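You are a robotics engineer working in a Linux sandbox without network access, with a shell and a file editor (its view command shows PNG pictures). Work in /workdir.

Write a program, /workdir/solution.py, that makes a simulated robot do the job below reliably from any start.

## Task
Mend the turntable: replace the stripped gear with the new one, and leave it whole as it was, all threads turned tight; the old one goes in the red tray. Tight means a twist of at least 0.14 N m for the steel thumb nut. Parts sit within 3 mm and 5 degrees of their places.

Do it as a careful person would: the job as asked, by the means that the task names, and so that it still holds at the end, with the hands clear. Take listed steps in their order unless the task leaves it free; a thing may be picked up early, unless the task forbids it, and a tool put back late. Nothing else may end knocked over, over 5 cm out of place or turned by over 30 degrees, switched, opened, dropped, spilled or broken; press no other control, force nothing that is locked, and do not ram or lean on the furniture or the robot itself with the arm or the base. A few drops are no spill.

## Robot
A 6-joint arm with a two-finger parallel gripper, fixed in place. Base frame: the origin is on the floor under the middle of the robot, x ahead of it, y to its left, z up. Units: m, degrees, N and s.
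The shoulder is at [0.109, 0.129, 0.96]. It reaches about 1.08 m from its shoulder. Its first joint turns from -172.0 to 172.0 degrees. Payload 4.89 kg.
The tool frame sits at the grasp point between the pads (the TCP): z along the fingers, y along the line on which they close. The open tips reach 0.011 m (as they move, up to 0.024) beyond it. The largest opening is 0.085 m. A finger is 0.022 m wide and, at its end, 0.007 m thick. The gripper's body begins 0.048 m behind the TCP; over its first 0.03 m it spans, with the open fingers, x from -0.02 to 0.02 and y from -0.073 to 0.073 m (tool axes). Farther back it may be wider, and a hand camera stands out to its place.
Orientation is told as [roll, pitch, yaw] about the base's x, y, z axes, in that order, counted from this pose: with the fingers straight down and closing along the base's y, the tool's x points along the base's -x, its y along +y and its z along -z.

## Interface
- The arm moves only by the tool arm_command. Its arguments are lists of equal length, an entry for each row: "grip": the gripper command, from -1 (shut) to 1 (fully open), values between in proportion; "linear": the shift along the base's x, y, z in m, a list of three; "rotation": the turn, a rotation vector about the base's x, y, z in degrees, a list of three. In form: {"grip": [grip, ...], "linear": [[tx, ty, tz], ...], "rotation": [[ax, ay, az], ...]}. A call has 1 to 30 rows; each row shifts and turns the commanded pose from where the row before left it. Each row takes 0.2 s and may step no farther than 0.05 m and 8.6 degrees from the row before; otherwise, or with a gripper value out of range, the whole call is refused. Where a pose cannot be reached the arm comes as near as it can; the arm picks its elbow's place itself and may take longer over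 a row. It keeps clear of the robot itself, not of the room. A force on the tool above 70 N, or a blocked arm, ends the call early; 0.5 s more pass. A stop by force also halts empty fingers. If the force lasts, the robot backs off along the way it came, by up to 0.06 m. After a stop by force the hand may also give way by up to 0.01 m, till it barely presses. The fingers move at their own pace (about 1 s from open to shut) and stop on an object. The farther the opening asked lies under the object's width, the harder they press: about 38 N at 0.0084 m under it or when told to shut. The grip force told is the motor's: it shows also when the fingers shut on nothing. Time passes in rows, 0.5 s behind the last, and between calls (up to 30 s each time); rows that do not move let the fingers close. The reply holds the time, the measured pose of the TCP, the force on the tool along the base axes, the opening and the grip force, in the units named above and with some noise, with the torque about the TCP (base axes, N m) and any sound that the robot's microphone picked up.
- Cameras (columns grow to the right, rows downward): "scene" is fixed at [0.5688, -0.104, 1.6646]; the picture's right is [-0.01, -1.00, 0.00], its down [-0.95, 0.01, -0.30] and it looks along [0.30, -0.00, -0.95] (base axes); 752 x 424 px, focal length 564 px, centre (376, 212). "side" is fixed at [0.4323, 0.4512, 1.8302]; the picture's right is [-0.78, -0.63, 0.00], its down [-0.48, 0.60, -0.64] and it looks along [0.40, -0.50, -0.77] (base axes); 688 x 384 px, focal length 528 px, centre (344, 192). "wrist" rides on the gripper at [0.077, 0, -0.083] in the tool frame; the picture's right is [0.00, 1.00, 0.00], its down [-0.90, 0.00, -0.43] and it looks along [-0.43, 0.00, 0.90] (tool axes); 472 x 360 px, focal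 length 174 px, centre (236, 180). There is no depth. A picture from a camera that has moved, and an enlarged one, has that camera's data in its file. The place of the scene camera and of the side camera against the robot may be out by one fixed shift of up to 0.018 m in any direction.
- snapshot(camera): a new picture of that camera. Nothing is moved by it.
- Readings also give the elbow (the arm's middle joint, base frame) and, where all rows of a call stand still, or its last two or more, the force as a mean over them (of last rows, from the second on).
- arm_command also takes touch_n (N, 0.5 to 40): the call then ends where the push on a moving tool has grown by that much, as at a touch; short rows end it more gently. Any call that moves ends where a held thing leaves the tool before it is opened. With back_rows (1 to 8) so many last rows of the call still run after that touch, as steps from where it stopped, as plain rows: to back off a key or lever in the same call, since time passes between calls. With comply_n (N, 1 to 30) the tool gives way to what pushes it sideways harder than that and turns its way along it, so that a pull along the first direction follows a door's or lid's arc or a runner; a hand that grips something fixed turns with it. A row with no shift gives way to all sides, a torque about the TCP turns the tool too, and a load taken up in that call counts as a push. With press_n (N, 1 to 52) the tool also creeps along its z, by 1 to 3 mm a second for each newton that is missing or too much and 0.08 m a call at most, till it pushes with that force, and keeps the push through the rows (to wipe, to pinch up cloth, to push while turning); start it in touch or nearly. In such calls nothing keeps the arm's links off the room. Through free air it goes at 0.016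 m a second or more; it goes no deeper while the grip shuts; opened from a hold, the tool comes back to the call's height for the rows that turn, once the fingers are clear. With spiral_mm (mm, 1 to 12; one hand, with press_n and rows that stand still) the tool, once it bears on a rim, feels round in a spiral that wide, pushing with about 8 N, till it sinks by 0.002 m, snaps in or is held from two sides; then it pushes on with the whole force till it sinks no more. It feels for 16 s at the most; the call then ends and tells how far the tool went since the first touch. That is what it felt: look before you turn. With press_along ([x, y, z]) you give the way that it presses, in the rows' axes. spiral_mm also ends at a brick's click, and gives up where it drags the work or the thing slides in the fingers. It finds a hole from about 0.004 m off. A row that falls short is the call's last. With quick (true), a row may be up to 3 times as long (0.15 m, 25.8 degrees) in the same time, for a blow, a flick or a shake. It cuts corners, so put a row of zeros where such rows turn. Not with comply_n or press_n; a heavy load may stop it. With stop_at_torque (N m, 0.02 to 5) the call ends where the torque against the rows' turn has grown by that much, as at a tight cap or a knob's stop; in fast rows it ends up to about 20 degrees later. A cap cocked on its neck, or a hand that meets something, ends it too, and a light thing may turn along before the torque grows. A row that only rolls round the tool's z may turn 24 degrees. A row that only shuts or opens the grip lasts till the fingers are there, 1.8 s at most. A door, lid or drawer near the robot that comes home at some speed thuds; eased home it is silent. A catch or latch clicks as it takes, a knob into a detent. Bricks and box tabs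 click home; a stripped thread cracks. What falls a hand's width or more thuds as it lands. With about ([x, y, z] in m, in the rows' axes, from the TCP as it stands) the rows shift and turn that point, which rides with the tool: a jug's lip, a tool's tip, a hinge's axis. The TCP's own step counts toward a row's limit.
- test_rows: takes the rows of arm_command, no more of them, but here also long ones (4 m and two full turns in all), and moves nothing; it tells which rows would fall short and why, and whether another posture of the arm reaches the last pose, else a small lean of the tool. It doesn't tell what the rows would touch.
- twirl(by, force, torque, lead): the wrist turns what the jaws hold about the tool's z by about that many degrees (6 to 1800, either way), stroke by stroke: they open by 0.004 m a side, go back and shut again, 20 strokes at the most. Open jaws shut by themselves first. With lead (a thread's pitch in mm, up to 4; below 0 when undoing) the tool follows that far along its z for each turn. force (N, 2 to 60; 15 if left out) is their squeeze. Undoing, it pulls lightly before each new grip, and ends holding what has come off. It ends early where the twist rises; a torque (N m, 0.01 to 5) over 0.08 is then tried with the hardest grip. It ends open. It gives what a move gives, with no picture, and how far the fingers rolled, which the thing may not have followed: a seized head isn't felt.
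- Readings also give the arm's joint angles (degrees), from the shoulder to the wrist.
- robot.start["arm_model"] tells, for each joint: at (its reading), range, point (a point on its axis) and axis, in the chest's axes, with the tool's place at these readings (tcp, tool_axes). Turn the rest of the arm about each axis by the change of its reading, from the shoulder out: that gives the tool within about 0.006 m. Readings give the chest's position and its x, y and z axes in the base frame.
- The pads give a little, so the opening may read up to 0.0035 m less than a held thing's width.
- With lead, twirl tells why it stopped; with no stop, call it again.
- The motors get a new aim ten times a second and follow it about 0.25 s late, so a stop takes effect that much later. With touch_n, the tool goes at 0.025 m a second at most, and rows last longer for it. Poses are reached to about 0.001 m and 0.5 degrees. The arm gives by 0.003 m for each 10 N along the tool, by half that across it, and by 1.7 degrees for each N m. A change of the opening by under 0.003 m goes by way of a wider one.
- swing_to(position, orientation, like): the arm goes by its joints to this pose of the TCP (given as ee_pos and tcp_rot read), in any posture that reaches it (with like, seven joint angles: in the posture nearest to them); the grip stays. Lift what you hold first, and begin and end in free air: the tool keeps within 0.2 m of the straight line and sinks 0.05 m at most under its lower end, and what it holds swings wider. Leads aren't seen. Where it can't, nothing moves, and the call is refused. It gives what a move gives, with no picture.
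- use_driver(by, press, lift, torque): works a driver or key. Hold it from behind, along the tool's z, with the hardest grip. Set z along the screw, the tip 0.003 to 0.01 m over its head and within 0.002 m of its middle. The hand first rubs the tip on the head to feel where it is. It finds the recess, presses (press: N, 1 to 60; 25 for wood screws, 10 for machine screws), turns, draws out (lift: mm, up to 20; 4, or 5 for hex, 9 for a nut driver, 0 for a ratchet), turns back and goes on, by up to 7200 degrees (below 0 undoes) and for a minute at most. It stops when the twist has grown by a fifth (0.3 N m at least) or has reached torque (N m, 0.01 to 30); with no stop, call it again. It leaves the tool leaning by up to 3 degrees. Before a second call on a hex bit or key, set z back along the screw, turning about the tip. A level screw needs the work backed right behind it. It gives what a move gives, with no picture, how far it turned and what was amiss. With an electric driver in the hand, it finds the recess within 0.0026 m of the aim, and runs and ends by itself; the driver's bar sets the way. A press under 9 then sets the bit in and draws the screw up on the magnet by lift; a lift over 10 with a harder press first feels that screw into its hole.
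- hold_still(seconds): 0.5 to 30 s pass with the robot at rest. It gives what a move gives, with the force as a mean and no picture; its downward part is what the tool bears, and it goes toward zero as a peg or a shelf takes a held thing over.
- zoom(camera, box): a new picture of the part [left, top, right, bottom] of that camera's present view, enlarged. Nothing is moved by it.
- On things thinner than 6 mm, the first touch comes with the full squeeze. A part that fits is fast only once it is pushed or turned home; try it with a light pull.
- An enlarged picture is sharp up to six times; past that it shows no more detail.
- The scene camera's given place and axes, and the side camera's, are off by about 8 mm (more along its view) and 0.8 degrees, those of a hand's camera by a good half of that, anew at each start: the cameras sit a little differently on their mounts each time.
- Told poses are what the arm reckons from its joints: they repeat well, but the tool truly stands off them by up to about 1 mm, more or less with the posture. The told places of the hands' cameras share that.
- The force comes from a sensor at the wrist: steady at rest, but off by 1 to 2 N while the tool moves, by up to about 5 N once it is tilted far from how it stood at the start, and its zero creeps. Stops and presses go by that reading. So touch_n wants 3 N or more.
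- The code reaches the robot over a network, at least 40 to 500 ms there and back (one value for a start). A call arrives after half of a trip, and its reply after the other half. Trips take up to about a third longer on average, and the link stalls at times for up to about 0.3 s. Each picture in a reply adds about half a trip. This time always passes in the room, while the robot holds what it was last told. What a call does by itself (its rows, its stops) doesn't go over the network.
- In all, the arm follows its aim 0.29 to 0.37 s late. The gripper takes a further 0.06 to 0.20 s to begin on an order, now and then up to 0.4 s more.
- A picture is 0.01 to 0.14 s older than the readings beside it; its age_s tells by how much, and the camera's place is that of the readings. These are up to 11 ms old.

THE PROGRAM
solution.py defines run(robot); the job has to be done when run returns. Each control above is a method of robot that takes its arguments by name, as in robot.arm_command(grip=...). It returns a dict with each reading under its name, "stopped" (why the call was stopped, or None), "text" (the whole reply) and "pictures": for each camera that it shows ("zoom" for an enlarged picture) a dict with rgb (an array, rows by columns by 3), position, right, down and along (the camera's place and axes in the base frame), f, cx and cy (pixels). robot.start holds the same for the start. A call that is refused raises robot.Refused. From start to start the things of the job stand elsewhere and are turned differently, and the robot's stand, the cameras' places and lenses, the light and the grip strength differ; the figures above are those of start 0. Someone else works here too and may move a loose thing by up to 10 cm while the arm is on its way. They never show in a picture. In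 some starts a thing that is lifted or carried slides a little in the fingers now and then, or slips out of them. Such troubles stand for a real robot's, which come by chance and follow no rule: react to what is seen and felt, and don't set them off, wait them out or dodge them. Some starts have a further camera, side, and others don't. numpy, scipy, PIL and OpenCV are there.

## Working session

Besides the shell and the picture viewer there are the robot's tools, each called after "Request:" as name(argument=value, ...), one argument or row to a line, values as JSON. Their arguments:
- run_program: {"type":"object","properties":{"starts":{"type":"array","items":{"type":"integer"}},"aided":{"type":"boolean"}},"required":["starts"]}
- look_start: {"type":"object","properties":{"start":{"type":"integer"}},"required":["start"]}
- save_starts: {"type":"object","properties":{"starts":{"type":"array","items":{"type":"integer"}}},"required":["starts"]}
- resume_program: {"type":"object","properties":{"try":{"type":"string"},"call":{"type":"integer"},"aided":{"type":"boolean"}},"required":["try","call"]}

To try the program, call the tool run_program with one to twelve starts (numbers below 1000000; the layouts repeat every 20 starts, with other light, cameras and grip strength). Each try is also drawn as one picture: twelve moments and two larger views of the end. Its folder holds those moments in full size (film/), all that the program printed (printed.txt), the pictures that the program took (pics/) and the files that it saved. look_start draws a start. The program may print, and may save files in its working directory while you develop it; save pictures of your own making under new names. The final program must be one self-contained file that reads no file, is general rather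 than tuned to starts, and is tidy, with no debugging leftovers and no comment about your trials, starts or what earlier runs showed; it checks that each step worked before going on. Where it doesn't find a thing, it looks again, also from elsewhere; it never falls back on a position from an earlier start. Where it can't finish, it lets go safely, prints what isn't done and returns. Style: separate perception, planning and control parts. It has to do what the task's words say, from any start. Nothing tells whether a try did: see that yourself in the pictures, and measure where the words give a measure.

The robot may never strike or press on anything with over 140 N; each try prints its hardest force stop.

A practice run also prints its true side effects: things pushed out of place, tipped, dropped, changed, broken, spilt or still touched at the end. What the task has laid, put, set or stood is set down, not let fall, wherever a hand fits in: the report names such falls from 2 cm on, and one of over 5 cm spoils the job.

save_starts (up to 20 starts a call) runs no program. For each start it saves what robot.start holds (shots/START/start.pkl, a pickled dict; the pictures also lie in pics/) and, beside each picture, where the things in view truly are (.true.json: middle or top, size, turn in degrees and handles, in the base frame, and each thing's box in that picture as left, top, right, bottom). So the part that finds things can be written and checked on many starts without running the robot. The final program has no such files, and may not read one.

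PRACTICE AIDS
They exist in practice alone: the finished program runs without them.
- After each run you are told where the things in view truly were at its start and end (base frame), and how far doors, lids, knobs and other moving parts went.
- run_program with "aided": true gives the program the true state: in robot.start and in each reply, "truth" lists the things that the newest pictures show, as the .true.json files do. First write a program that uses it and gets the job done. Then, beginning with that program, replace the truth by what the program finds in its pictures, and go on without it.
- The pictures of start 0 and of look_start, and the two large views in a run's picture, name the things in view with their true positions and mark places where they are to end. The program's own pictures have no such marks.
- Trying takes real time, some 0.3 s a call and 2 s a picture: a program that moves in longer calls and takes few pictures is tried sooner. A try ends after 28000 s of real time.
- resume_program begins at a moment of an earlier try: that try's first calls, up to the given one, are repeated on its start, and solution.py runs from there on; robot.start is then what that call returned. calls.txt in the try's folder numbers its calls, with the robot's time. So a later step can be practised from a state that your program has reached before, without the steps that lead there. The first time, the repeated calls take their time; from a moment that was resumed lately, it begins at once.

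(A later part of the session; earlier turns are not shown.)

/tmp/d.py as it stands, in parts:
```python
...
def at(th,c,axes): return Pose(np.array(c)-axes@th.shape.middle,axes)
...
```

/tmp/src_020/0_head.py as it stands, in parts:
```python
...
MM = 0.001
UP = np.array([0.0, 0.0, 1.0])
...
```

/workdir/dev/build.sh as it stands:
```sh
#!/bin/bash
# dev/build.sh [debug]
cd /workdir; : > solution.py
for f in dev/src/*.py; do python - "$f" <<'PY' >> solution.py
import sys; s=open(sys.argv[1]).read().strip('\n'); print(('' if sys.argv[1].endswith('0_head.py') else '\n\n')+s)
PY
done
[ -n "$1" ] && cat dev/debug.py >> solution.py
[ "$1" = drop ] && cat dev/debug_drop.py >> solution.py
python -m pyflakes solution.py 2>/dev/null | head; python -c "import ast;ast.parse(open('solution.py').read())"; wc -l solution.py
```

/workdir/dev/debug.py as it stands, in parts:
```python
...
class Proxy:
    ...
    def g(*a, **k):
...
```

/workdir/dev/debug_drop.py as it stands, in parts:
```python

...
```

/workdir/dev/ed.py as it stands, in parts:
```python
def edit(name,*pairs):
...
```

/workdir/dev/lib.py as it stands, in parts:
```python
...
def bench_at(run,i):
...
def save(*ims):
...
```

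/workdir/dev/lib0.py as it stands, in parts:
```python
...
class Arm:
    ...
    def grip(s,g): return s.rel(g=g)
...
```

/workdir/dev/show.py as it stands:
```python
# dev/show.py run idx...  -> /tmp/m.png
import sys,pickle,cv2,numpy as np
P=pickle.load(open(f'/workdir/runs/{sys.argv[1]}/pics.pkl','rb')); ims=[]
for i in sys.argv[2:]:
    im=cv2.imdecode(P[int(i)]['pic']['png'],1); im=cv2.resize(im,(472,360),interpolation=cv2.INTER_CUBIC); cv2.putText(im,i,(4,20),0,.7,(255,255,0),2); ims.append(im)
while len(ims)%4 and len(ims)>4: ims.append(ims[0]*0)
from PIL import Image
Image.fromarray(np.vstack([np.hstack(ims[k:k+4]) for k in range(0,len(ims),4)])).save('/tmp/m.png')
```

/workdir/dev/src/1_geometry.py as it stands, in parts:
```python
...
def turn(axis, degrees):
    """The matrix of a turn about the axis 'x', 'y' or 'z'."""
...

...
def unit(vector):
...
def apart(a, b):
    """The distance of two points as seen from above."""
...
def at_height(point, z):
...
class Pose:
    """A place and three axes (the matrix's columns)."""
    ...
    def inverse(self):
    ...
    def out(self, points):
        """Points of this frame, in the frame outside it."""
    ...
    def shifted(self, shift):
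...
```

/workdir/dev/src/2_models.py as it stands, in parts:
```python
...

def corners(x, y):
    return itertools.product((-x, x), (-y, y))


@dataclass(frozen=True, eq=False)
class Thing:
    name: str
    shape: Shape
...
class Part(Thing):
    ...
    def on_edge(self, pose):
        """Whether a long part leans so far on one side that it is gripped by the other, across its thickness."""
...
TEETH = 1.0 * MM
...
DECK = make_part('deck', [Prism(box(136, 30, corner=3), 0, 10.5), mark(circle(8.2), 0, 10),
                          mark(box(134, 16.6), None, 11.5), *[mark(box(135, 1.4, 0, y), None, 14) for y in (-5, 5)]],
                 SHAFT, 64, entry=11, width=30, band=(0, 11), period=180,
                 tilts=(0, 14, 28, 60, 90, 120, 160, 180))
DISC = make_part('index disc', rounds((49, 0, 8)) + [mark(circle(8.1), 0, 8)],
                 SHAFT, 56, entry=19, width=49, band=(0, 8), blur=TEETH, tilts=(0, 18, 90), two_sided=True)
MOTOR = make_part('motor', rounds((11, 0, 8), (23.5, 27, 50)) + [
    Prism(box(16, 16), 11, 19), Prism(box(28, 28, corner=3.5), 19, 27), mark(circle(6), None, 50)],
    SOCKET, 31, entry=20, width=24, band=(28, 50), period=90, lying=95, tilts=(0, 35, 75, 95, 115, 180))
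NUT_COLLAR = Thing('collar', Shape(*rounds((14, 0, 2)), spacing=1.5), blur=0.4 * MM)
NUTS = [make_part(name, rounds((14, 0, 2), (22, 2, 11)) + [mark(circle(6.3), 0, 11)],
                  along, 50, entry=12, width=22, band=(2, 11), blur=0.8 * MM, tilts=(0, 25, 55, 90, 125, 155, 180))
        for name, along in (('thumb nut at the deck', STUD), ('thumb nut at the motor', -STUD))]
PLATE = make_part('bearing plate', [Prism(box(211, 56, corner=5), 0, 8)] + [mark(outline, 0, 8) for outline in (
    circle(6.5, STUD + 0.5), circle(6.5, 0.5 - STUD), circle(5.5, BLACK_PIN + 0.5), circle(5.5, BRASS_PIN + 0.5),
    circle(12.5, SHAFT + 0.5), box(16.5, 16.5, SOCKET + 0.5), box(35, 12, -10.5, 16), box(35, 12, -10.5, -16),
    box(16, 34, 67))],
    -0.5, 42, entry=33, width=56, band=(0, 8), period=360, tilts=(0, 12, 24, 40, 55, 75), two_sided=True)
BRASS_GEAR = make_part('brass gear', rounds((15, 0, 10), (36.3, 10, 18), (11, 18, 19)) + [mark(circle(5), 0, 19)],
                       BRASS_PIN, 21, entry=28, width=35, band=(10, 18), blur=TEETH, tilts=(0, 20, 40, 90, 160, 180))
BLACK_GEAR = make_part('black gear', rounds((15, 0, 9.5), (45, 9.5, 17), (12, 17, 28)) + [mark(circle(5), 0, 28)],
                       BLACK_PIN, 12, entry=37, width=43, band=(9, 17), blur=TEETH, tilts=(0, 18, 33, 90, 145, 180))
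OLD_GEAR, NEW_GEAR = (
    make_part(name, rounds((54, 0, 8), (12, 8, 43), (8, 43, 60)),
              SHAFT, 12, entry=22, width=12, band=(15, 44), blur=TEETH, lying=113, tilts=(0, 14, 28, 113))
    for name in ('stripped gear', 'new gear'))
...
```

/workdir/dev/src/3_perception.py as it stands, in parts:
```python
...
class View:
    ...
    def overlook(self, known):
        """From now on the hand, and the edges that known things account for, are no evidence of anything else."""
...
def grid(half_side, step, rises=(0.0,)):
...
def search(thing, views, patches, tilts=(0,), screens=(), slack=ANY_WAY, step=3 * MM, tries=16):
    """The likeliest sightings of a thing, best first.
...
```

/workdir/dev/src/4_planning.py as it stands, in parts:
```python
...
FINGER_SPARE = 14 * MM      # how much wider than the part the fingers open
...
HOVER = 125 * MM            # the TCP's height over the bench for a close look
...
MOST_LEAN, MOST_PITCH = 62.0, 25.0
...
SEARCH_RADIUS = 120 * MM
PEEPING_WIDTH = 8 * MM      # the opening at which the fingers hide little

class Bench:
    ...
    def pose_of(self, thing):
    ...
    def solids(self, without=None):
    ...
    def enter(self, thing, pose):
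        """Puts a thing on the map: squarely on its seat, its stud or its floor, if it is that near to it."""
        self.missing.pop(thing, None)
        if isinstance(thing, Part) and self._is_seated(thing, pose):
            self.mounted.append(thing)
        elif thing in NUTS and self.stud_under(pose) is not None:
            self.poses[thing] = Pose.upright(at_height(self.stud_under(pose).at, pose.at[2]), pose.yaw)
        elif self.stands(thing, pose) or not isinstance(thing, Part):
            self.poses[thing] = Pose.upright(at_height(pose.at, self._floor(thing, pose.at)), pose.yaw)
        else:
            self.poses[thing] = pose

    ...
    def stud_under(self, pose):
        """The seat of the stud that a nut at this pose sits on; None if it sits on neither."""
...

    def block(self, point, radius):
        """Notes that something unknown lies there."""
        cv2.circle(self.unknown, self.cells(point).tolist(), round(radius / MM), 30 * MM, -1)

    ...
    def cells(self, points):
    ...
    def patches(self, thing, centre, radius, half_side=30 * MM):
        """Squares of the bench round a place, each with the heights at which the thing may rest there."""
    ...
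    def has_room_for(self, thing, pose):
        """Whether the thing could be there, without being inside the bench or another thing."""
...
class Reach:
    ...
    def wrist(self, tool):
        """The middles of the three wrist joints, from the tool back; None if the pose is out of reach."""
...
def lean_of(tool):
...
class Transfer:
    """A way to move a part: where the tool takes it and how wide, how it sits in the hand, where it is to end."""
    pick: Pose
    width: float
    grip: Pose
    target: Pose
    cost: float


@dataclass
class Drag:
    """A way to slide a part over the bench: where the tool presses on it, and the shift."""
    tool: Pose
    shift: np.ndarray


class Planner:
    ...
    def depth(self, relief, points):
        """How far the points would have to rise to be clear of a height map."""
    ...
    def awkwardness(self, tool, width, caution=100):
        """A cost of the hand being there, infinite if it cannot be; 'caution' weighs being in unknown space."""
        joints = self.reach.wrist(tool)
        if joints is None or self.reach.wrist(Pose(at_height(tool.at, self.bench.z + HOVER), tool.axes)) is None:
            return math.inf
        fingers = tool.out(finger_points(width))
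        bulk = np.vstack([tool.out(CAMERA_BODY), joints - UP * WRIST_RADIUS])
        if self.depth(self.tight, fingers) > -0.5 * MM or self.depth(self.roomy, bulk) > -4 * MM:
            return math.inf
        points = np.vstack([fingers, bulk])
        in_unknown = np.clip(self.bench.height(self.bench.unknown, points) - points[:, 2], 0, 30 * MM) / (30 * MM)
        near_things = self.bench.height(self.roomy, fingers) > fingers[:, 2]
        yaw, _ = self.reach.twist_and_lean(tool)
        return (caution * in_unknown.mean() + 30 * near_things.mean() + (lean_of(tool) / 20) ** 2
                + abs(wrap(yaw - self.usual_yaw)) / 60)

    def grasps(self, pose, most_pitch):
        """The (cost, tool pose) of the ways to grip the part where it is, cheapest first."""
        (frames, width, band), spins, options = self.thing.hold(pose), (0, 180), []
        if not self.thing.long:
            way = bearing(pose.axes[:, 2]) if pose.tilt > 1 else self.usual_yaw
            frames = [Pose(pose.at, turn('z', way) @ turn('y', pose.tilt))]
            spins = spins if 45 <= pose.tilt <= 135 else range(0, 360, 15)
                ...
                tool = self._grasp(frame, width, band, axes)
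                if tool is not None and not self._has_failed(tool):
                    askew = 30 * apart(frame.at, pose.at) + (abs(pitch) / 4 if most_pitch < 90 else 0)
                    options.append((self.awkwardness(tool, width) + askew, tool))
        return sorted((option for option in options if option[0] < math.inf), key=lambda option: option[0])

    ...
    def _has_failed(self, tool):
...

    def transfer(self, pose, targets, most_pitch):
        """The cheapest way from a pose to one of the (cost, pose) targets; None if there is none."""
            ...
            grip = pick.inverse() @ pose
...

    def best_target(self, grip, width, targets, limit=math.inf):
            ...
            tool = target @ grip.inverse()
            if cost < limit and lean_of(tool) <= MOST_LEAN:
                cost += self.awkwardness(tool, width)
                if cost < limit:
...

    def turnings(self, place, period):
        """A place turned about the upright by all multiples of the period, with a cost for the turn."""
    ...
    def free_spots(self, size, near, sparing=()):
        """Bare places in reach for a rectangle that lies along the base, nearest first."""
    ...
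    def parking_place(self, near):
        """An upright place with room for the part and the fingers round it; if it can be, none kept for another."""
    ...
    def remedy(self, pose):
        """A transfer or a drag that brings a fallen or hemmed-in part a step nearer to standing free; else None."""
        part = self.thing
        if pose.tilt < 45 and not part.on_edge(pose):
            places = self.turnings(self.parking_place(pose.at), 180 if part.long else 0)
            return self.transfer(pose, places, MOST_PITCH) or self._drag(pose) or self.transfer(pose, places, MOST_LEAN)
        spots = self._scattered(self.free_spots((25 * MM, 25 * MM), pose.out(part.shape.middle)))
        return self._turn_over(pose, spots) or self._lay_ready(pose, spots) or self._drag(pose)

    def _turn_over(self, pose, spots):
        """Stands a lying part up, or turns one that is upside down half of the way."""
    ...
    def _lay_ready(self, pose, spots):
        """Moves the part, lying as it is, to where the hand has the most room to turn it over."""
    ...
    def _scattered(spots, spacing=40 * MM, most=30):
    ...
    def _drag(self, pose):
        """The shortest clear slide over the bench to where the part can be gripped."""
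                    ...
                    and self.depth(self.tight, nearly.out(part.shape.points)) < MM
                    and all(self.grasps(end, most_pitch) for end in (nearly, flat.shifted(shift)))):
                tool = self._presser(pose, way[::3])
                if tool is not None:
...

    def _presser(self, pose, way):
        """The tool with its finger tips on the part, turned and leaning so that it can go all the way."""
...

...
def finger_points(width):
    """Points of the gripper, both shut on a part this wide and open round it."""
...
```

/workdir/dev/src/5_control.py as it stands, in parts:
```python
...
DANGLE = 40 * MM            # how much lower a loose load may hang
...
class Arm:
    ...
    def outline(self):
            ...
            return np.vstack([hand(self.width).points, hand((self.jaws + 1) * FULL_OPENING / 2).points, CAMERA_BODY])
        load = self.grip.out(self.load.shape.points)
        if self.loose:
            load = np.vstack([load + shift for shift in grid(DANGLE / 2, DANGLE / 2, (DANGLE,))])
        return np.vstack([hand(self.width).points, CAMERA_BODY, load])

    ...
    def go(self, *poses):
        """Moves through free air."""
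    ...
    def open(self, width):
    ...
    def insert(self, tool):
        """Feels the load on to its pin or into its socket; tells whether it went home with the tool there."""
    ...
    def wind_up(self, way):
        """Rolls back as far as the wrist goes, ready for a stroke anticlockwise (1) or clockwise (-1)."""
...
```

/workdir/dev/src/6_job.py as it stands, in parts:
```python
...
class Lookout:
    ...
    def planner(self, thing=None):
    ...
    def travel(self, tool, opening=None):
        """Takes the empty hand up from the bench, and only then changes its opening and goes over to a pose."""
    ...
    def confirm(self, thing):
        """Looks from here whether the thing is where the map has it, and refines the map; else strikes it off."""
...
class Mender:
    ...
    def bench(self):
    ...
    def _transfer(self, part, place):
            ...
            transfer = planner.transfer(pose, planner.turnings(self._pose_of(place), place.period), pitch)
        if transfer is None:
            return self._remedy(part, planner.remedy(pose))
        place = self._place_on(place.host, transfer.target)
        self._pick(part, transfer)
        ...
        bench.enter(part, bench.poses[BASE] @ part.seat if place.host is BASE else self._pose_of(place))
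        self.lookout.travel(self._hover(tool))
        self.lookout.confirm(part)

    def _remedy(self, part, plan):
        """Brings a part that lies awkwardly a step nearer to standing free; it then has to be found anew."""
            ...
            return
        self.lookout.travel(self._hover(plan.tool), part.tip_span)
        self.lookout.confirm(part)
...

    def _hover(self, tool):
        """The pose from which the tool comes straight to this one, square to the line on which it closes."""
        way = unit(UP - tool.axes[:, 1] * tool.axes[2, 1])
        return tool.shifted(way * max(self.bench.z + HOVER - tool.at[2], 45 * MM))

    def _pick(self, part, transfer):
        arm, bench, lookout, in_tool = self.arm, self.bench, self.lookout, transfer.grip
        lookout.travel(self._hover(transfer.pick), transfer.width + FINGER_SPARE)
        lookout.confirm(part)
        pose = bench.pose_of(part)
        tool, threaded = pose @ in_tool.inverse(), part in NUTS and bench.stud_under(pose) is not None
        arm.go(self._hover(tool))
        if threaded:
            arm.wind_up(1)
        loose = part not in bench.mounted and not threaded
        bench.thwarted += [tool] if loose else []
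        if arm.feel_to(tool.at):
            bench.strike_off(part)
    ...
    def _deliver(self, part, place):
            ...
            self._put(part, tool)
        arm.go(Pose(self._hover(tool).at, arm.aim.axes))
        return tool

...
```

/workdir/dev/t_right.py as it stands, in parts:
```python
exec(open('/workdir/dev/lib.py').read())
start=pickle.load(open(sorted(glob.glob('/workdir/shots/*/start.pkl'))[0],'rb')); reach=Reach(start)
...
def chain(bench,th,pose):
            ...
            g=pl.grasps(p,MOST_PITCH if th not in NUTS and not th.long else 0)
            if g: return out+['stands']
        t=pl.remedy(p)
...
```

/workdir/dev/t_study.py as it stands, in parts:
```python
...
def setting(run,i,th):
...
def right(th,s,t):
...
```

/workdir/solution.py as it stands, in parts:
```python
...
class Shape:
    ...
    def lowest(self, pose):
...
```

```bash
cd /workdir; cat dev/src/0_head.py; sed -n '60,186p' dev/src/1_geometry.py; cat dev/debug.py | head -90
```

```text
"""Mends the turntable: takes it apart, swaps the stripped gear, builds it up again.

Parts of this file:
  geometry    poses, and shapes made of prisms
  models      the turntable's parts, the things beside it, the hand
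  perception  fits those shapes to the edges in pictures
  planning    free bench space, grasps and carrying paths
  control     moves of the arm, fitting by touch, turning nuts
  job         the order of work, its checks and its recoveries
"""
import contextlib
import functools
import itertools
import math
from dataclasses import dataclass

import cv2
import numpy as np
from scipy.ndimage import maximum_filter1d
from scipy.optimize import least_squares
from scipy.spatial.transform import Rotation

MM = 0.001
UP = np.array([0.0, 0.0, 1.0])


class Trouble(Exception):
    """A step cannot be finished."""


class Setback(Exception):
    """One attempt has failed; look again and try anew."""


        """Points of the frame outside, in this frame."""
        return (np.asarray(points) - self.at) @ self.axes

    def shifted(self, shift):
        return Pose(self.at + shift, self.axes)

    def moved(self, shift, spin):
        """Shifted, and turned by a rotation vector in degrees."""
        return Pose(self.at + shift, Rotation.from_rotvec(spin, degrees=True).as_matrix() @ self.axes)

    @property
    def yaw(self):
        return bearing(self.axes[:, 1]) - 90.0

    @property
    def tilt(self):
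        return math.degrees(math.acos(np.clip(self.axes[2, 2], -1, 1)))


def circle(diameter, x=0.0, y=0.0):
    """A polygon, in mm, whose sides touch the circle at their middles."""
    sides = 4 * int(np.clip(diameter / 5 + 2, 3, 10))
    angles = (np.arange(sides) + 0.5) * 2 * np.pi / sides
    radius = diameter / 2 / math.cos(np.pi / sides)
    return np.column_stack([x + radius * np.cos(angles), y + radius * np.sin(angles)])


def box(length, width, x=0.0, y=0.0, corner=0.0):
    """A rectangle, in mm; its corners are cut as if rounded with that radius."""
    a, b, cut = length / 2, width / 2, 0.586 * corner
    quarter = np.array([(a, b - cut), (a - cut, b)] if corner else [(a, b)])
    half = np.vstack([quarter, quarter[::-1] * (-1, 1)])
    return np.vstack([half, -half]) + (x, y)


@dataclass(frozen=True, eq=False)
class Prism:
    """A convex outline between two heights, in mm.

    A mark (a hole, a screw head, a rail) is only seen as lines on the faces named by 'low' and 'high'.
    """
    outline: np.ndarray
    low: float
    high: float
    mark: bool = False

    def moved(self, x, z):
        low, high = (None if level is None else level + z for level in (self.low, self.high))
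        return Prism(self.outline + (x, 0.0), low, high, self.mark)


def mark(outline, low, high):
    return Prism(outline, low, high, mark=True)


class Shape:
    """A rigid thing made of prisms: its edges, what it hides and the room it takes."""

    CREASE, MARK, CONTOUR = range(3)

    def __init__(self, *prisms, spacing=3.0):
        self.prisms, self.hulls = prisms, []
        edges, planes = [], []
        for prism in prisms:
            sides = np.roll(prism.outline, -1, axis=0) - prism.outline
            outward = np.column_stack([unit(sides)[:, 1], -unit(sides)[:, 0], np.zeros(len(sides))])
            edges += self._rim_edges(prism, sides, outward, spacing)
            if not prism.mark:
                edges += self._upright_edges(prism, outward, spacing)
                walls = np.column_stack([outward, np.sum(outward[:, :2] * prism.outline, axis=1) * MM])
                planes.append(np.vstack([walls, (0, 0, 1, prism.high * MM), (0, 0, -1, -prism.low * MM)]))
                self.hulls.append(np.array([(x, y, z) for x, y in prism.outline for z in (prism.low, prism.high)]) * MM)
        points, steps, self.face_a, self.face_b, self.kind = (np.array(column) for column in zip(*edges))
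        self.points, self.steps = points * MM, steps * MM
        self.planes = np.vstack(planes)
        self.first_planes = np.cumsum([0] + [len(group) for group in planes[:-1]])
        self.corners = np.vstack(self.hulls)
        self.middle = (self.corners.min(0) + self.corners.max(0)) / 2
        self.size = np.ptp(self.corners, axis=0)
        self.radius = np.linalg.norm(self.corners - self.middle, axis=1).max()

    def _rim_edges(self, prism, sides, outward, spacing):
        edges = []
        for start, side, normal in zip(prism.outline, sides, outward):
            count = max(1, round(np.linalg.norm(side) / spacing))
            for share, (z, cap) in itertools.product((np.arange(count) + 0.5) / count,
                                                     ((prism.low, -UP), (prism.high, UP))):
                if z is not None:
                    edges.append((np.r_[start + share * side, z], np.r_[side / count, 0.0], cap, normal,
                                  self.MARK if prism.mark else self.CREASE))
        return edges

    def _upright_edges(self, prism, outward, spacing):
        count = max(1, round((prism.high - prism.low) / spacing))
        step = (prism.high - prism.low) / count
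        return [(np.r_[corner, prism.low + (k + 0.5) * step], UP * step, before, after, self.CONTOUR)
                for corner, before, after in zip(prism.outline, np.roll(outward, 1, axis=0), outward)
                for k in range(count)]

    def seen_from(self, eye):
        """The indices of the edge points that show from a point of the shape's frame."""
        rays = unit(eye - self.points)
        a, b = np.sum(rays * self.face_a, axis=1), np.sum(rays * self.face_b, axis=1)
        facing = np.choose(self.kind, [(a > 0) | (b > 0.1), a > 0.25, a * b < 0])
        facing = np.flatnonzero(facing)
        return facing[~self.hides(self.points[facing], eye)]

    def hides(self, points, eye):
        """Whether the shape lies between each point and the eye."""
        normals = self.planes[:, :3].T
        outside = points @ normals - self.planes[:, 3] + 0.3 * MM
        climb = (eye - points) @ normals
        crossing = -outside / np.where(np.abs(climb) < 1e-12, 1e-12, climb)
        inward = climb < -1e-12
        enter = np.maximum.reduceat(np.where(inward, crossing, 0.0), self.first_planes, axis=1)
        leave = np.minimum.reduceat(np.where(inward, 1.0, crossing), self.first_planes, axis=1)
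        return np.any(np.maximum(enter, 0.0) < leave, axis=1)

    def gap_to(self, points):
        """About how far each point lies outside the shape; below zero inside."""
        outside = points @ self.planes[:, :3].T - self.planes[:, 3]
        return np.maximum.reduceat(outside, self.first_planes, axis=1).min(axis=1)

    def lowest(self, pose):
        return pose.out(self.corners)[:, 2].min()




# ================================================================ DEBUG LAYER (not in the final file)
import pickle, sys, time, traceback
np.set_printoptions(precision=1, suppress=True, linewidth=200)
LOG = open('log.txt', 'w'); PICS = []; G = {'truth': [], 'time': 0, 'tag': ''}
def log(*a): print(*a, file=LOG); LOG.flush()
STD = ('time', 'ee_pos', 'tcp_rot', 'ft_force', 'moment', 'gripper_width', 'gripper_force', 'joint angles', 'elbow', 'chest position', 'chest axes', "joints allow a turn about the tool's z of")
TRUE = {DECK: 'turntable deck', DISC: 'blue index disc', MOTOR: 'turntable motor', NUTS[0]: 'steel thumb nut', NUTS[1]: 'steel thumb nut', PLATE: 'aluminium bearing plate', BRASS_GEAR: 'brass step gear',
        BLACK_GEAR: 'black step gear', OLD_GEAR: 'stripped gear', NEW_GEAR: 'new gear', BASE: 'turntable base', REST: 'wooden motor rest', TRAY: 'red tray'}
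TRUE = {k.name: v for k, v in TRUE.items()}
def vs_truth(thing, pose):
    c = [t for t in G['truth'] if t['name'] == TRUE.get(thing.name) and 'centre' in t]
    if not c: return ''
    m = pose.out((BASE if thing.name == BASE.name else thing).shape.middle); t = min(c, key=lambda t: apart(t['centre'], m))
    return f"| true-est {(np.array(t['centre']) - m) * 1e3} yaw {wrap(t['yaw'] + 180 - pose.yaw, thing.period or 1e-3):.1f} tilt {t.get('tilt')}/{pose.tilt:.0f}"
class Proxy:
    def __init__(s, r): s.r = r; s.start = r.start; s.Refused = r.Refused
    def __getattr__(s, name):
        def call(**k):
            r = getattr(s.r, name)(**k); G['n'] = G.get('n', 0) + 1
            if r.get('truth') and r.get('pictures'): G['truth'] = r['truth']
            G['time'] = r.get('time', G['time'])
            if 'ee_pos' in r:
                extra = [l for l in r['text'].split('\n') if l.split(':')[0] not in STD]
                o = {a: b for a, b in k.items() if a not in ('grip', 'linear', 'rotation')}
                d = f"{len(k['grip'])} d{np.sum(k['linear'], 0) * 1e3} r{np.sum(k['rotation'], 0)}" if 'grip' in k else name
                log('      #', G['n'], r['time'], d, r['ee_pos'], r['tcp_rot'], 'F', r['ft_force'], 'w', r['gripper_width'], o or '', extra or '')
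            return r
        return call
def wrapm(owner, name, after=None, before=None):
    f = owner[name] if isinstance(owner, dict) else getattr(owner, name)
    def g(*a, **k):
        if before: before(*a, **k)
        t0 = time.process_time(); r = f(*a, **k); G['dt'] = time.process_time() - t0
        if after: after(r, *a, **k)
        return r
    owner.__setitem__(name, g) if isinstance(owner, dict) else setattr(owner, name, g)
def _shot(r, eye, points=None):
    p, tool = r; q = {k: v for k, v in p.items() if k != 'rgb'}; q['png'] = cv2.imencode('.png', p['rgb'])[1]
    fr = sys._getframe(2); names = []
    while fr: names.append(fr.f_code.co_name); fr = fr.f_back
    a = eye.arm; b = G['mender'].bench
    PICS.append(dict(tag=G['tag'], by=[n for n in names if n != 'g' and n[0] != '<'][:4], pic=q, tool=(tool.at, tool.axes), mount=(eye.mount.at, eye.mount.axes), w=a.width, truth=G['truth'], n=G['n'], time=G['time'],
                     load=a.load and (a.load.name, a.grip.at, a.grip.axes), poses={t.name: (p.at, p.axes) for t, p in b.poses.items()}, mounted=[t.name for t in b.mounted], z=b.z,
                     reserved={t.name: (p.at, p.axes) for t, p in b.reserved.items()}))
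wrapm(Eye, 'shoot', _shot)
wrapm(globals(), 'look_up', lambda r, th, pose, v, s: log(f'  look[{len(PICS) - 1}]', th.name, f'share {r.share:.2f} n {r.count} shift {(r.pose.at - pose.at) * 1e3} spin {wrap(r.pose.yaw - pose.yaw):.1f}', vs_truth(th, r.pose)))
def _grip(r, part, grip, view):
    r = (r is not grip, r or grip); s = fit(part, r[1], [view], slack=BETWEEN_PADS); b, a = grip.out(part.shape.corners), s.pose.out(part.shape.corners)
    log(f'  grip[{len(PICS) - 1}]', part.name, 'SLID' if r[0] else 'ok', f'share {s.share:.2f} across {np.linalg.norm(np.cross(a - b, unit(b - view.camera.at)), axis=1).mean() * 1e3:.1f} d {(s.pose.at - grip.at) * 1e3} {angle_of(s.pose.axes @ grip.axes.T):.1f}', vs_truth(part, G['mender'].arm.tool @ r[1]))
wrapm(globals(), 'check_grip', _grip)
wrapm(globals(), 'search', lambda r, th, *a, **k: log(f'  search[{len(PICS) - 1}]', th.name, f"{G['dt']:.0f}s", *[f'\n      {s.pose.at * 1e3} tilt {s.pose.tilt:.0f} yaw {s.pose.yaw:.0f} share {s.share:.2f} n {s.count} {vs_truth(th, s.pose)}' for s in distinct(th, r)[:3]]))
wrapm(globals(), 'solve_mount', lambda r, *a: log('  mount', (r[0].at - CAMERA_MOUNT.at) * 1e3, turn_between(CAMERA_MOUNT.axes, r[0].axes).round(2).tolist(), 'cap', r[1] * 1e3, 'moved', (r[1] - a[2]) * 1e3, f'err {r[2] * 1e3:.2f}'))
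wrapm(Bench, 'enter', lambda r, b, th, pose: log('  enter', th.name, pose.at * 1e3, f'tilt {pose.tilt:.0f} yaw {pose.yaw:.0f}', 'mounted' if th in b.mounted else ''))
wrapm(Bench, 'set_height', before=lambda b, z: log(f'  bench z {b.z * 1e3:.1f} -> {z * 1e3:.1f}'))
def _map(r, b, views): G['unknown'] = b.unknown.copy(); G['corner'] = b.corner
wrapm(Bench, 'map_unknown', _map)
def _plan(m, part, t):
    put = t.target @ t.grip.inverse(); R = m.lookout.reach
    log('  pick', part.name, t.pick.at * 1e3, f'yaw {R.twist_and_lean(t.pick)[0]:.0f} lean {lean_of(t.pick):.0f} ->', put.at * 1e3, f'yaw {R.twist_and_lean(put)[0]:.0f} lean {lean_of(put):.0f}')
wrapm(Mender, '_pick', before=_plan)
wrapm(Arm, 'drag', before=lambda a, s: log('  drag', s * 1e3))
wrapm(Arm, 'insert', lambda r, a, tool: log('  insert', r, (a.tool.at - tool.at) * 1e3))
wrapm(Arm, 'set_down', lambda r, a, p, **k: log(f'  set_down {r * 1e3:.1f}'))
wrapm(Arm, 'tighten', lambda r, a: log('  tighten', r))
def _persist(task, attempt):
    G['tag'] = task; log('==', task, G['time'], '#', G.get('n'))
    def logged():
        try: return attempt()
        except Setback as e: log('  SETBACK', e, G['time'], '#', G['n']); raise
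    return _persist0(task, logged)
_persist0 = Mender._persist; Mender._persist = staticmethod(_persist)
wrapm(Mender, '__init__', before=lambda m, r: G.__setitem__('mender', m))
_run0 = run
def run(robot):
    try: _run0(Proxy(robot))
    except Exception: print(traceback.format_exc()[-900:]); log(traceback.format_exc())
    finally:
        log('== end', G['time'], time.process_time()); pickle.dump(PICS, open('pics.pkl', 'wb'))
        if 'unknown' in G: np.savez_compressed('unknown.npz', unknown=G['unknown'], corner=G['corner'])
```

```bash
cd /workdir; rm -rf /tmp/src_021; cp -r dev/src /tmp/src_021; cat > /tmp/ed1.py <<'E'
import sys; sys.path.insert(0,'/workdir/dev'); from ed import edit
edit('1_geometry.py',("""        return pose.out(self.corners)[:, 2].min()""","""        return pose.out(np.vstack([self.corners, self.points]))[:, 2].min()"""))
edit('2_models.py',
("""def corners(x, y):
    return itertools.product((-x, x), (-y, y))
""","""def corners(x, y):
    return itertools.product((-x, x), (-y, y))


def every(step, most=180):
    return tuple(range(0, most + 1, step))
"""),
("blur=TEETH, tilts=(0, 18, 90), two_sided=True)","blur=TEETH, tilts=every(18, 90), two_sided=True)"),
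("lying=95, tilts=(0, 35, 75, 95, 115, 180))","lying=95, tilts=(*every(19, 160), 180))"),
("tilts=(0, 25, 55, 90, 125, 155, 180))","tilts=every(30))"),
("tilts=(0, 20, 40, 90, 160, 180))","tilts=every(20))"),
("tilts=(0, 18, 33, 90, 145, 180))","tilts=every(18))"),
("lying=113, tilts=(0, 14, 28, 113))","lying=113, tilts=every(16, 150))"),
("tilts=(0, 14, 28, 60, 90, 120, 160, 180))","tilts=(0, 14, 28, 48, 68, 90, 112, 136, 160, 180))"),
)
edit('4_planning.py',
("""PEEPING_WIDTH = 8 * MM ""","""BLIND_COST = 1000.0         # of a grasp that puts the finger tips where something unknown may stand
PEEPING_WIDTH = 8 * MM """),
("""        self.missing.pop(thing, None)
        if isinstance""","""        self.missing.pop(thing, None)
        cv2.fillConvexPoly(self.unknown, cv2.convexHull(self.cells(pose.out(thing.shape.corners))), 0.0)
        if isinstance"""),
("""    def block(self, point, radius):""","""    def hover(self, tool):
        \"\"\"The pose from which the tool comes straight to this one, square to the line on which it closes.\"\"\"
        way = unit(UP - tool.axes[:, 1] * tool.axes[2, 1])
        return tool.shifted(way * max(self.z + HOVER - tool.at[2], 45 * MM))

    def block(self, point, radius):"""),
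("""    target: Pose
    cost: float

""","""    target: Pose
    cost: float

    @property
    def blind(self):
        return self.cost >= BLIND_COST

"""),
("""    tool: Pose
    shift: np.ndarray
""","""    tool: Pose
    shift: np.ndarray
    blind = False
"""),
("""        joints = self.reach.wrist(tool)
        if joints is None or self.reach.wrist(Pose(at_height(tool.at, self.bench.z + HOVER), tool.axes)) is None:
            return math.inf
""","""        joints, over = self.reach.wrist(tool), Pose(at_height(tool.at, self.bench.z + HOVER), tool.axes)
        if joints is None or self.reach.wrist(over) is None:
            return math.inf
"""),
("""                if tool is not None and not self._has_failed(tool):
                    askew = 30 * apart(frame.at, pose.at) + (abs(pitch) / 4 if most_pitch < 90 else 0)
                    options.append((self.awkwardness(tool, width) + askew, tool))
""","""                if tool is not None and not self._has_failed(tool) and self._can_back_off(tool):
                    askew = 30 * apart(frame.at, pose.at) + (abs(pitch) / 4 if most_pitch < 90 else 0)
                    options.append((self.awkwardness(tool, width) + askew + self._blindness(tool, width), tool))
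"""),
("""    def transfer(self, pose, targets, most_pitch):""","""    def _can_back_off(self, tool):
        return self.reach.wrist(self.bench.hover(tool)) is not None

    def _blindness(self, tool, width):
        fingers = tool.out(finger_points(width))
        tips = fingers[fingers[:, 2] < fingers[:, 2].min() + 12 * MM]
        return BLIND_COST * (self.depth(self.bench.unknown, tips) > 0)

    def transfer(self, pose, targets, most_pitch):"""),
("""            if cost < limit and lean_of(tool) <= MOST_LEAN:
""","""            if cost < limit and lean_of(tool) <= MOST_LEAN and self._can_back_off(tool):
"""),
("""        part = self.thing
        if pose.tilt < 45 and not part.on_edge(pose):
            places = self.turnings(self.parking_place(pose.at), 180 if part.long else 0)
            return self.transfer(pose, places, MOST_PITCH) or self._drag(pose) or self.transfer(pose, places, MOST_LEAN)
        spots = self._scattered(self.free_spots((25 * MM, 25 * MM), pose.out(part.shape.middle)))
        return self._turn_over(pose, spots) or self._lay_ready(pose, spots) or self._drag(pose)
""","""        last_resort = None
        for plan in filter(None, self._remedies(pose)):
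            if not plan.blind:
                return plan
            last_resort = last_resort or plan
        return last_resort

    def _remedies(self, pose):
        part = self.thing
        if pose.tilt < 45 and not part.on_edge(pose):
            places = self.turnings(self.parking_place(pose.at), 180 if part.long else 0)
            yield self.transfer(pose, places, MOST_PITCH)
            yield self._drag(pose)
            yield self.transfer(pose, places, MOST_LEAN)
        else:
            spots = self._scattered(self.free_spots((25 * MM, 25 * MM), pose.out(part.shape.middle)))
            yield self._turn_over(pose, spots)
            yield self._lay_ready(pose, spots)
            yield self._drag(pose)
"""),
("""                    and all(self.grasps(end, most_pitch) for end in (nearly, flat.shifted(shift)))):
""","""                    and all(self._lies_free(end, most_pitch) for end in (nearly, flat.shifted(shift)))):
"""),
("""    def _presser(self, pose, way):""","""    def _lies_free(self, pose, most_pitch):
        return any(cost < BLIND_COST for cost, _ in self.grasps(pose, most_pitch))

    def _presser(self, pose, way):"""),
)
edit('5_control.py',
("""        load = self.grip.out(self.load.shape.points)
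        if self.loose:
            load = np.vstack([load + shift for shift in grid(DANGLE / 2, DANGLE / 2, (DANGLE,))])
""","""        may_slide = max(np.ptp(self.load.band) - 10 * MM, 0.0)
        shifts = grid(DANGLE / 2, DANGLE / 2, (DANGLE,)) if self.loose else np.outer((0.0, may_slide), UP)
        load = np.vstack([self.grip.out(self.load.shape.points) + shift for shift in shifts])
"""))
edit('6_job.py',
("""        if transfer is None:
            return self._remedy(part, planner.remedy(pose))
""","""        if transfer is None or (transfer.blind and part not in bench.mounted):
            remedy = planner.remedy(pose)
            if transfer is None or (remedy is not None and not remedy.blind):
                return self._remedy(part, remedy)
"""),
("""    def _hover(self, tool):
        \"\"\"The pose from which the tool comes straight to this one, square to the line on which it closes.\"\"\"
        way = unit(UP - tool.axes[:, 1] * tool.axes[2, 1])
        return tool.shifted(way * max(self.bench.z + HOVER - tool.at[2], 45 * MM))

""",""),
("""        lookout.travel(self._hover(transfer.pick), transfer.width + FINGER_SPARE)
        lookout.confirm(part)
        pose = bench.pose_of(part)
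        tool, threaded = pose @ in_tool.inverse(), part in NUTS and bench.stud_under(pose) is not None
        arm.go(self._hover(tool))
        if threaded:
            arm.wind_up(1)
        loose = part not in bench.mounted and not threaded
        bench.thwarted += [tool] if loose else []
""","""        threaded = part in NUTS and bench.stud_under(bench.pose_of(part)) is not None
        loose = part not in bench.mounted and not threaded
        bench.thwarted += [transfer.pick] if loose else []
        lookout.travel(bench.hover(transfer.pick), transfer.width + FINGER_SPARE)
        lookout.confirm(part)
        pose = bench.pose_of(part)
        tool = pose @ in_tool.inverse()
        arm.go(bench.hover(tool))
        if threaded:
            arm.wind_up(1)
"""),
("self.lookout.travel(self._hover(tool))","self.lookout.travel(bench.hover(tool))"),
("self.lookout.travel(self._hover(plan.tool), part.tip_span)","self.lookout.travel(bench.hover(plan.tool), part.tip_span)"),
("arm.go(Pose(self._hover(tool).at, arm.aim.axes))","arm.go(Pose(bench.hover(tool).at, arm.aim.axes))"),
)
E
python /tmp/ed1.py; grep -n "_hover" dev/src/*.py dev/debug*.py; cat /tmp/a.py; cat /tmp/d.py | head -30
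```

```text
exec(open('/workdir/dev/t_study.py').read())
L=list(recorded(RUNS,'_study')); rng=np.random.default_rng(0); n=ok=0
for run,i,th in L[int(sys.argv[1])::2]:
    if not isinstance(th,Part) or (run=='019_start99' and 60<i<97): continue
    b,views,centre,t=setting(run,i,th); known=b.solids(th); t0=time.time()
    if t is None or apart(t['centre'],centre)>.04: continue
    centre=np.array(t['centre'])+rng.uniform(-.018,.018,3)
    views=[v.overlook(known) for v in views]
    S=search(th,views,b.patches(th,centre,0.,24*MM),th.tilts,known,tries=16)
    S=[s for s in S if b.has_room_for(th,s.pose)]; s=S[0]; n+=1; r=right(th,s,t); ok+=r
    if not r or s.share<th.least_share+.05 or th.long: print(run,i,th.name[:12].ljust(12),'RIGHT' if r else 'wrong',f"tilt {s.pose.tilt:.0f}/{t and t['tilt']} share {s.share:.2f} n {s.count} ev {s.evidence:.1f} rank {[k for k,q in enumerate(S) if right(th,q,t)][:1]} {time.time()-t0:.0f}s",flush=True)
print(ok,n)
exec(open('/workdir/dev/t_right.py').read().split("if __name__")[0])
def case(run,i,th,pose):
    b=bench_at(run,i); b.strike_off(th); t0=time.time(); print(run,th.name,f'tilt {pose.tilt:.0f}',*chain(b,th,pose),f'{time.time()-t0:.0f}s',flush=True)
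def at(th,c,axes): return Pose(np.array(c)-axes@th.shape.middle,axes)
Z=turn('z',90)
cs=[('020_start100',17,DECK,at(DECK,(.944,-.039,.7475),Z@turn('x',180))),
('020_start104',183,DECK,at(DECK,(.889,-.039,.7487),Z@turn('x',180))),
('020_start105',17,DECK,at(DECK,(1.014,.072,.755),turn('z',94)@turn('x',-59))),
('020_start107',17,DECK,at(DECK,(.897,.057,.755),Z@turn('x',90))),
('020_start107',17,DECK,at(DECK,(.901,.057,.755),Z@turn('x',-90))),
('020_start106',70,PLATE,Pose((.7679,-.0802,.7722),turn('z',89)@turn('x',-53))),
('020_start101',52,NUTS[1],at(NUTS[1],(.641,-.198,.751),turn('z',-135)@turn('y',51))),
('020_start102',230,MOTOR,Pose((.985,-.096,.7695),turn('z',182)@turn('y',113)@turn('z',40))),
('020_start103',267,MOTOR,at(MOTOR,(.618,-.082,.754),turn('z',0)@turn('y',96)))]
for c in cs[int(sys.argv[1])::2]: case(*c)
```

```bash
cd /workdir; cat > /tmp/ed1.py <<'E'
import sys; sys.path.insert(0,'/workdir/dev'); from ed import edit
edit('4_planning.py',("""        self.missing.pop(thing, None)
        cv2.fillConvexPoly(self.unknown, cv2.convexHull(self.cells(pose.out(thing.shape.corners))), 0.0)
""","""        if self.missing.pop(thing, self.pose_of(thing)) is None:    # so far it was mapped as something unknown
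            cv2.fillConvexPoly(self.unknown, cv2.convexHull(self.cells(pose.out(thing.shape.corners))), 0.0)
"""))
E
python /tmp/ed1.py
python - <<'E'
import re
s=open('/workdir/dev/t_right.py').read()
s=s.replace("            if g: return out+['stands']","            if g and g[0][0]<BLIND_COST: return out+['stands']")
open('/workdir/dev/t_right.py','w').write(s)
s=open('/tmp/d.py').read()
s=s.replace("turn('z',0)@turn('y',96)))]","""turn('z',0)@turn('y',96))),
('021_start105',24,DECK,bench_at('021_start105',24).poses[DECK]),
('021_start104',216,DECK,bench_at('021_start104',216).poses[DECK]),
('021_start106',65,PLATE,bench_at('021_start106',65).poses[PLATE]),
('021_start107',64,NEW_GEAR,at(NEW_GEAR,(.88,.007,.79),turn('y',52))),
('021_start103',144,OLD_GEAR,at(OLD_GEAR,(.74,-.189,.771),turn('z',-232+100)@turn('y',80)))]""")
open('/tmp/d.py','w').write(s)
E
export OMP_NUM_THREADS=1; (python /tmp/d.py 0 > /tmp/o0 2>&1 & python /tmp/d.py 1 > /tmp/o1 2>&1; wait); cat /tmp/o0 /tmp/o1; cat /tmp/c.py
```

```text
020_start100 deck tilt 180 [lean 40>50 tilt>90 d6] [lean 40>50 tilt>0 d155] stands 3s
020_start105 deck tilt 59 [drag [ 0. 85. -0.] lean 15] stands 22s
020_start107 deck tilt 90 [lean 5>35 tilt>55 d177] stands 1s
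020_start101 thumb nut at the motor tilt 51 [lean 26>25 tilt>0 d64] stands 3s
020_start103 motor tilt 96 [lean 1>0 tilt>95 d258] [lean 45>50 tilt>0 d25] stands 9s
021_start104 deck tilt 0 [drag [24.15  6.47 -0.  ] lean 15] stands 1s
021_start107 new gear tilt 52 [lean 17>35 tilt>0 d214] stands 1s
020_start104 deck tilt 180 [lean 40>50 tilt>90 d49] [lean 45>45 tilt>0 d5] stands 3s
020_start107 deck tilt 90 [drag [-24.15  -6.47   0.  ] lean 0] [lean 5>35 tilt>55 d152] stands 21s
020_start106 bearing plate tilt 53 [lean 46>45 tilt>55 d85] stands 1s
020_start102 motor tilt 113 [lean 8>10 tilt>95 d256] [lean 45>50 tilt>0 d25] stands 8s
021_start105 deck tilt 180 [drag [-12.5  -21.65   0.  ] lean 0] [lean 45>45 tilt>90 d3] [lean 45>45 tilt>0 d5] stands 16s
021_start106 bearing plate tilt 46 [drag [ 29.76 111.08  -0.  ] lean 0] stands 2s
021_start103 stripped gear tilt 80 [lean 45>35 tilt>0 d165] stands 1s
exec(open('/workdir/dev/t_study.py').read())
L=list(recorded(RUNS,'_scan'))+[('020_start101',49,NUTS[1])]; n=ok=0
for run,i,th in L[int(sys.argv[1])::2]:
    if not isinstance(th,Part) or (run=='019_start99' and 60<i<97) or (run=='019_start86' and i>40): continue
    b,views,centre,t=setting(run,i,th); known=b.solids(th); t0=time.time()
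    if t is None or apart(t['centre'],centre)>.13: continue
    centre=np.array(t['centre'])+np.random.default_rng(i).uniform(-.03,.03,3)
    views=[v.overlook(known) for v in views]
    S=search(th,views,b.patches(th,centre,SEARCH_RADIUS if i!=49 else 0),th.tilts,known,step=max(3 * MM, th.shape.radius / 15),tries=24)
    S=distinct(th,[s for s in S if b.has_room_for(th,s.pose)]); s=S[0]
    print(run,i,th.name[:12].ljust(12),'RIGHT' if right(th,s,t) else 'wrong',f"tilt {s.pose.tilt:.0f}/{t and t['tilt']} share {s.share:.2f} n {s.count} ev {s.evidence:.1f} rank {[k for k,q in enumerate(S) if apart(q.pose.out(th.shape.middle),t['centre'])<.02][:1]} {time.time()-t0:.0f}s",flush=True)
```

```bash
cd /workdir; cat > /tmp/ed1.py <<'E'
import sys; sys.path.insert(0,'/workdir/dev'); from ed import edit
edit('4_planning.py',("""        return BLIND_COST * (self.depth(self.bench.unknown, tips) > 0)
""","""        return BLIND_COST * (self.depth(self.bench.unknown, np.vstack(tips + grid(12 * MM, 12 * MM)[:, None])) > 0)
"""))
E
python /tmp/ed1.py; export OMP_NUM_THREADS=1; python /tmp/d.py 0 | grep 021; sed -i 's/^for run,i,th in L\[int(sys.argv\[1\])::2\]:/for run,i,th in [l for l in L if l[0]>"020_start103"][int(sys.argv[1])::2]:/' /tmp/a.py; (timeout 520 python /tmp/a.py 0 > /tmp/o0 2>&1 & timeout 520 python /tmp/a.py 1 > /tmp/o1 2>&1; wait); cat /tmp/o0 /tmp/o1 | grep -v "deck.*RIGHT"
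```

```text
021_start104 deck tilt 0 [drag [12.5  21.65 -0.  ] lean 15] stands 0s
021_start107 new gear tilt 52 [lean 17>35 tilt>0 d214] stands 1s
020_start106 70 bearing plat RIGHT tilt 53/53 share 0.73 n 295 ev 8.3 rank [0] 40s
021_start101 106 bearing plat RIGHT tilt 0/0 share 0.83 n 343 ev 10.8 rank [0] 12s
021_start108 67 thumb nut at wrong tilt 21/0 share 0.49 n 36 ev 1.4 rank [1] 2s
45 46
020_start106 64 bearing plat RIGHT tilt 53/53 share 0.69 n 238 ev 6.8 rank [0] 30s
021_start100 30 deck         wrong tilt 70/90 share 0.21 n 224 ev -0.6 rank [] 7s
021_start100 105 bearing plat RIGHT tilt 0/0 share 0.84 n 350 ev 11.0 rank [0] 11s
021_start101 112 bearing plat RIGHT tilt 0/0 share 0.87 n 353 ev 11.6 rank [0] 12s
021_start106 61 bearing plat RIGHT tilt 46/46 share 0.72 n 285 ev 7.9 rank [0] 36s
021_start108 124 bearing plat RIGHT tilt 0/0 share 0.85 n 347 ev 11.2 rank [0] 10s
45 46
```

```bash
cd /workdir; cat > /tmp/e.py <<'E'
exec(open('/workdir/dev/t_study.py').read())
def go(run,i,th,scan,tilts=None,seeds=(0,1,2)):
    b,views,centre,t=setting(run,i,th); known=b.solids(th); views=[v.overlook(known) for v in views]
    for seed in seeds:
        t0=time.time(); c=np.array(t['centre'])+np.random.default_rng(seed).uniform(-.018,.018,3)
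        if scan: S=search(th,views,b.patches(th,c,SEARCH_RADIUS),tilts or th.tilts,known,step=max(3 * MM, th.shape.radius / 15),tries=24)
        else: S=search(th,views,b.patches(th,c,0.,24*MM),tilts or th.tilts,known)
        S=[s for s in S if b.has_room_for(th,s.pose)]; s=S[0]
        print(run,i,th.name[:12].ljust(12),'RIGHT' if right(th,s,t) else 'wrong',f"tilt {s.pose.tilt:.0f}/{t and t['tilt']} share {s.share:.2f} n {s.count} ev {s.evidence:.1f} rank {[(k,round(q.share,2),q.count) for k,q in enumerate(S) if right(th,q,t)][:1]} {time.time()-t0:.0f}s",flush=True)
if sys.argv[1]=='0':
    go('021_start100',30,DECK,0); go('021_start100',30,DECK,0,(0, 14, 28, 60, 90, 120, 160, 180)); go('021_start108',67,NUTS[0],0)
else:
    go('021_start103',144,OLD_GEAR,0); go('021_start107',64,NEW_GEAR,0); go('021_start103',147,OLD_GEAR,1,seeds=[0]); go('021_start107',67,NEW_GEAR,1,seeds=[0])
E
export OMP_NUM_THREADS=1; (python /tmp/e.py 0 > /tmp/o0 2>&1 & python /tmp/e.py 1 > /tmp/o1 2>&1; wait); cat /tmp/o0 /tmp/o1; python dev/show.py 021_start100 28 29 30;cp /tmp/m.png /tmp/m1.png; python dev/show.py 021_start108 65 66 67; python -c "
from PIL import Image
a=Image.open('/tmp/m1.png');b=Image.open('/tmp/m.png');c=Image.new('RGB',(a.width,a.height*2));c.paste(a,(0,0));c.paste(b,(0,a.height));c.save('/tmp/m.png')"
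```

```text
021_start100 30 deck         wrong tilt 90/90 share 0.17 n 97 ev -0.8 rank [] 6s
021_start100 30 deck         wrong tilt 159/90 share 0.17 n 148 ev -1.0 rank [] 6s
021_start100 30 deck         wrong tilt 177/90 share 0.16 n 121 ev -1.0 rank [] 6s
021_start100 30 deck         wrong tilt 89/90 share 0.21 n 125 ev -0.4 rank [] 6s
021_start100 30 deck         wrong tilt 168/90 share 0.17 n 140 ev -0.9 rank [] 6s
021_start100 30 deck         wrong tilt 177/90 share 0.16 n 121 ev -1.0 rank [] 5s
021_start108 67 thumb nut at wrong tilt 0/0 share 0.00 n 0 ev -0.0 rank [] 1s
021_start108 67 thumb nut at wrong tilt 0/0 share 0.00 n 0 ev -0.0 rank [] 0s
021_start108 67 thumb nut at wrong tilt 0/0 share 0.00 n 0 ev -0.0 rank [] 0s
021_start103 144 stripped gea RIGHT tilt 80/80 share 0.55 n 94 ev 2.9 rank [(0, np.float64(0.55), 94)] 6s
021_start103 144 stripped gea RIGHT tilt 80/80 share 0.55 n 94 ev 2.9 rank [(0, np.float64(0.55), 94)] 3s
021_start103 144 stripped gea RIGHT tilt 80/80 share 0.55 n 94 ev 2.9 rank [(0, np.float64(0.55), 94)] 6s
021_start107 64 new gear     RIGHT tilt 52/52 share 0.48 n 114 ev 2.5 rank [(0, np.float64(0.48), 114)] 5s
021_start107 64 new gear     RIGHT tilt 52/52 share 0.49 n 113 ev 2.5 rank [(0, np.float64(0.49), 113)] 4s
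021_start107 64 new gear     RIGHT tilt 52/52 share 0.49 n 113 ev 2.5 rank [(0, np.float64(0.49), 113)] 5s
021_start103 147 stripped gea RIGHT tilt 80/80 share 0.52 n 93 ev 2.6 rank [(0, np.float64(0.52), 93)] 87s
021_start107 67 new gear     RIGHT tilt 51/52 share 0.45 n 117 ev 2.2 rank [(0, np.float64(0.45), 117)] 98s
```

View /tmp/m.png

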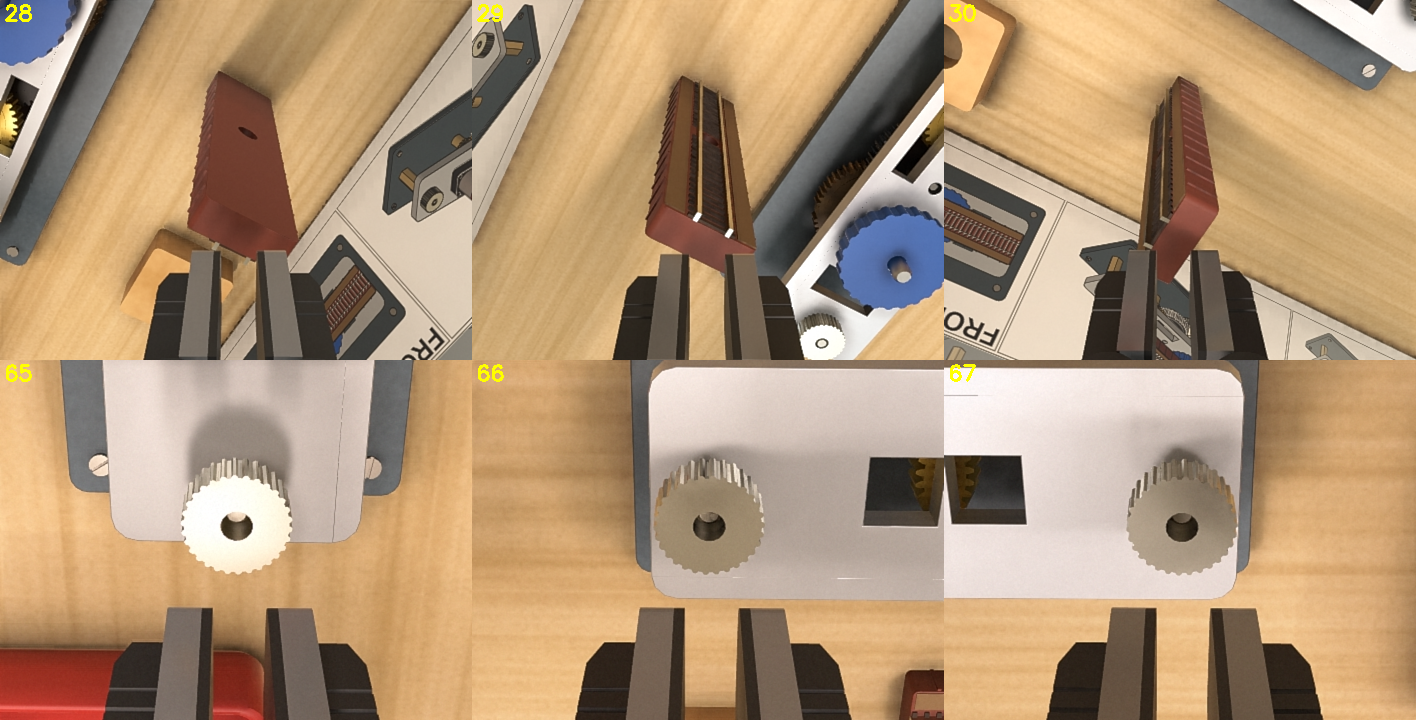

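```bash
cd /workdir
dev/build.sh drop; python -m pyflakes solution.py | head
```

```text
2047 solution.py
python3.13: No module named pyflakes
```

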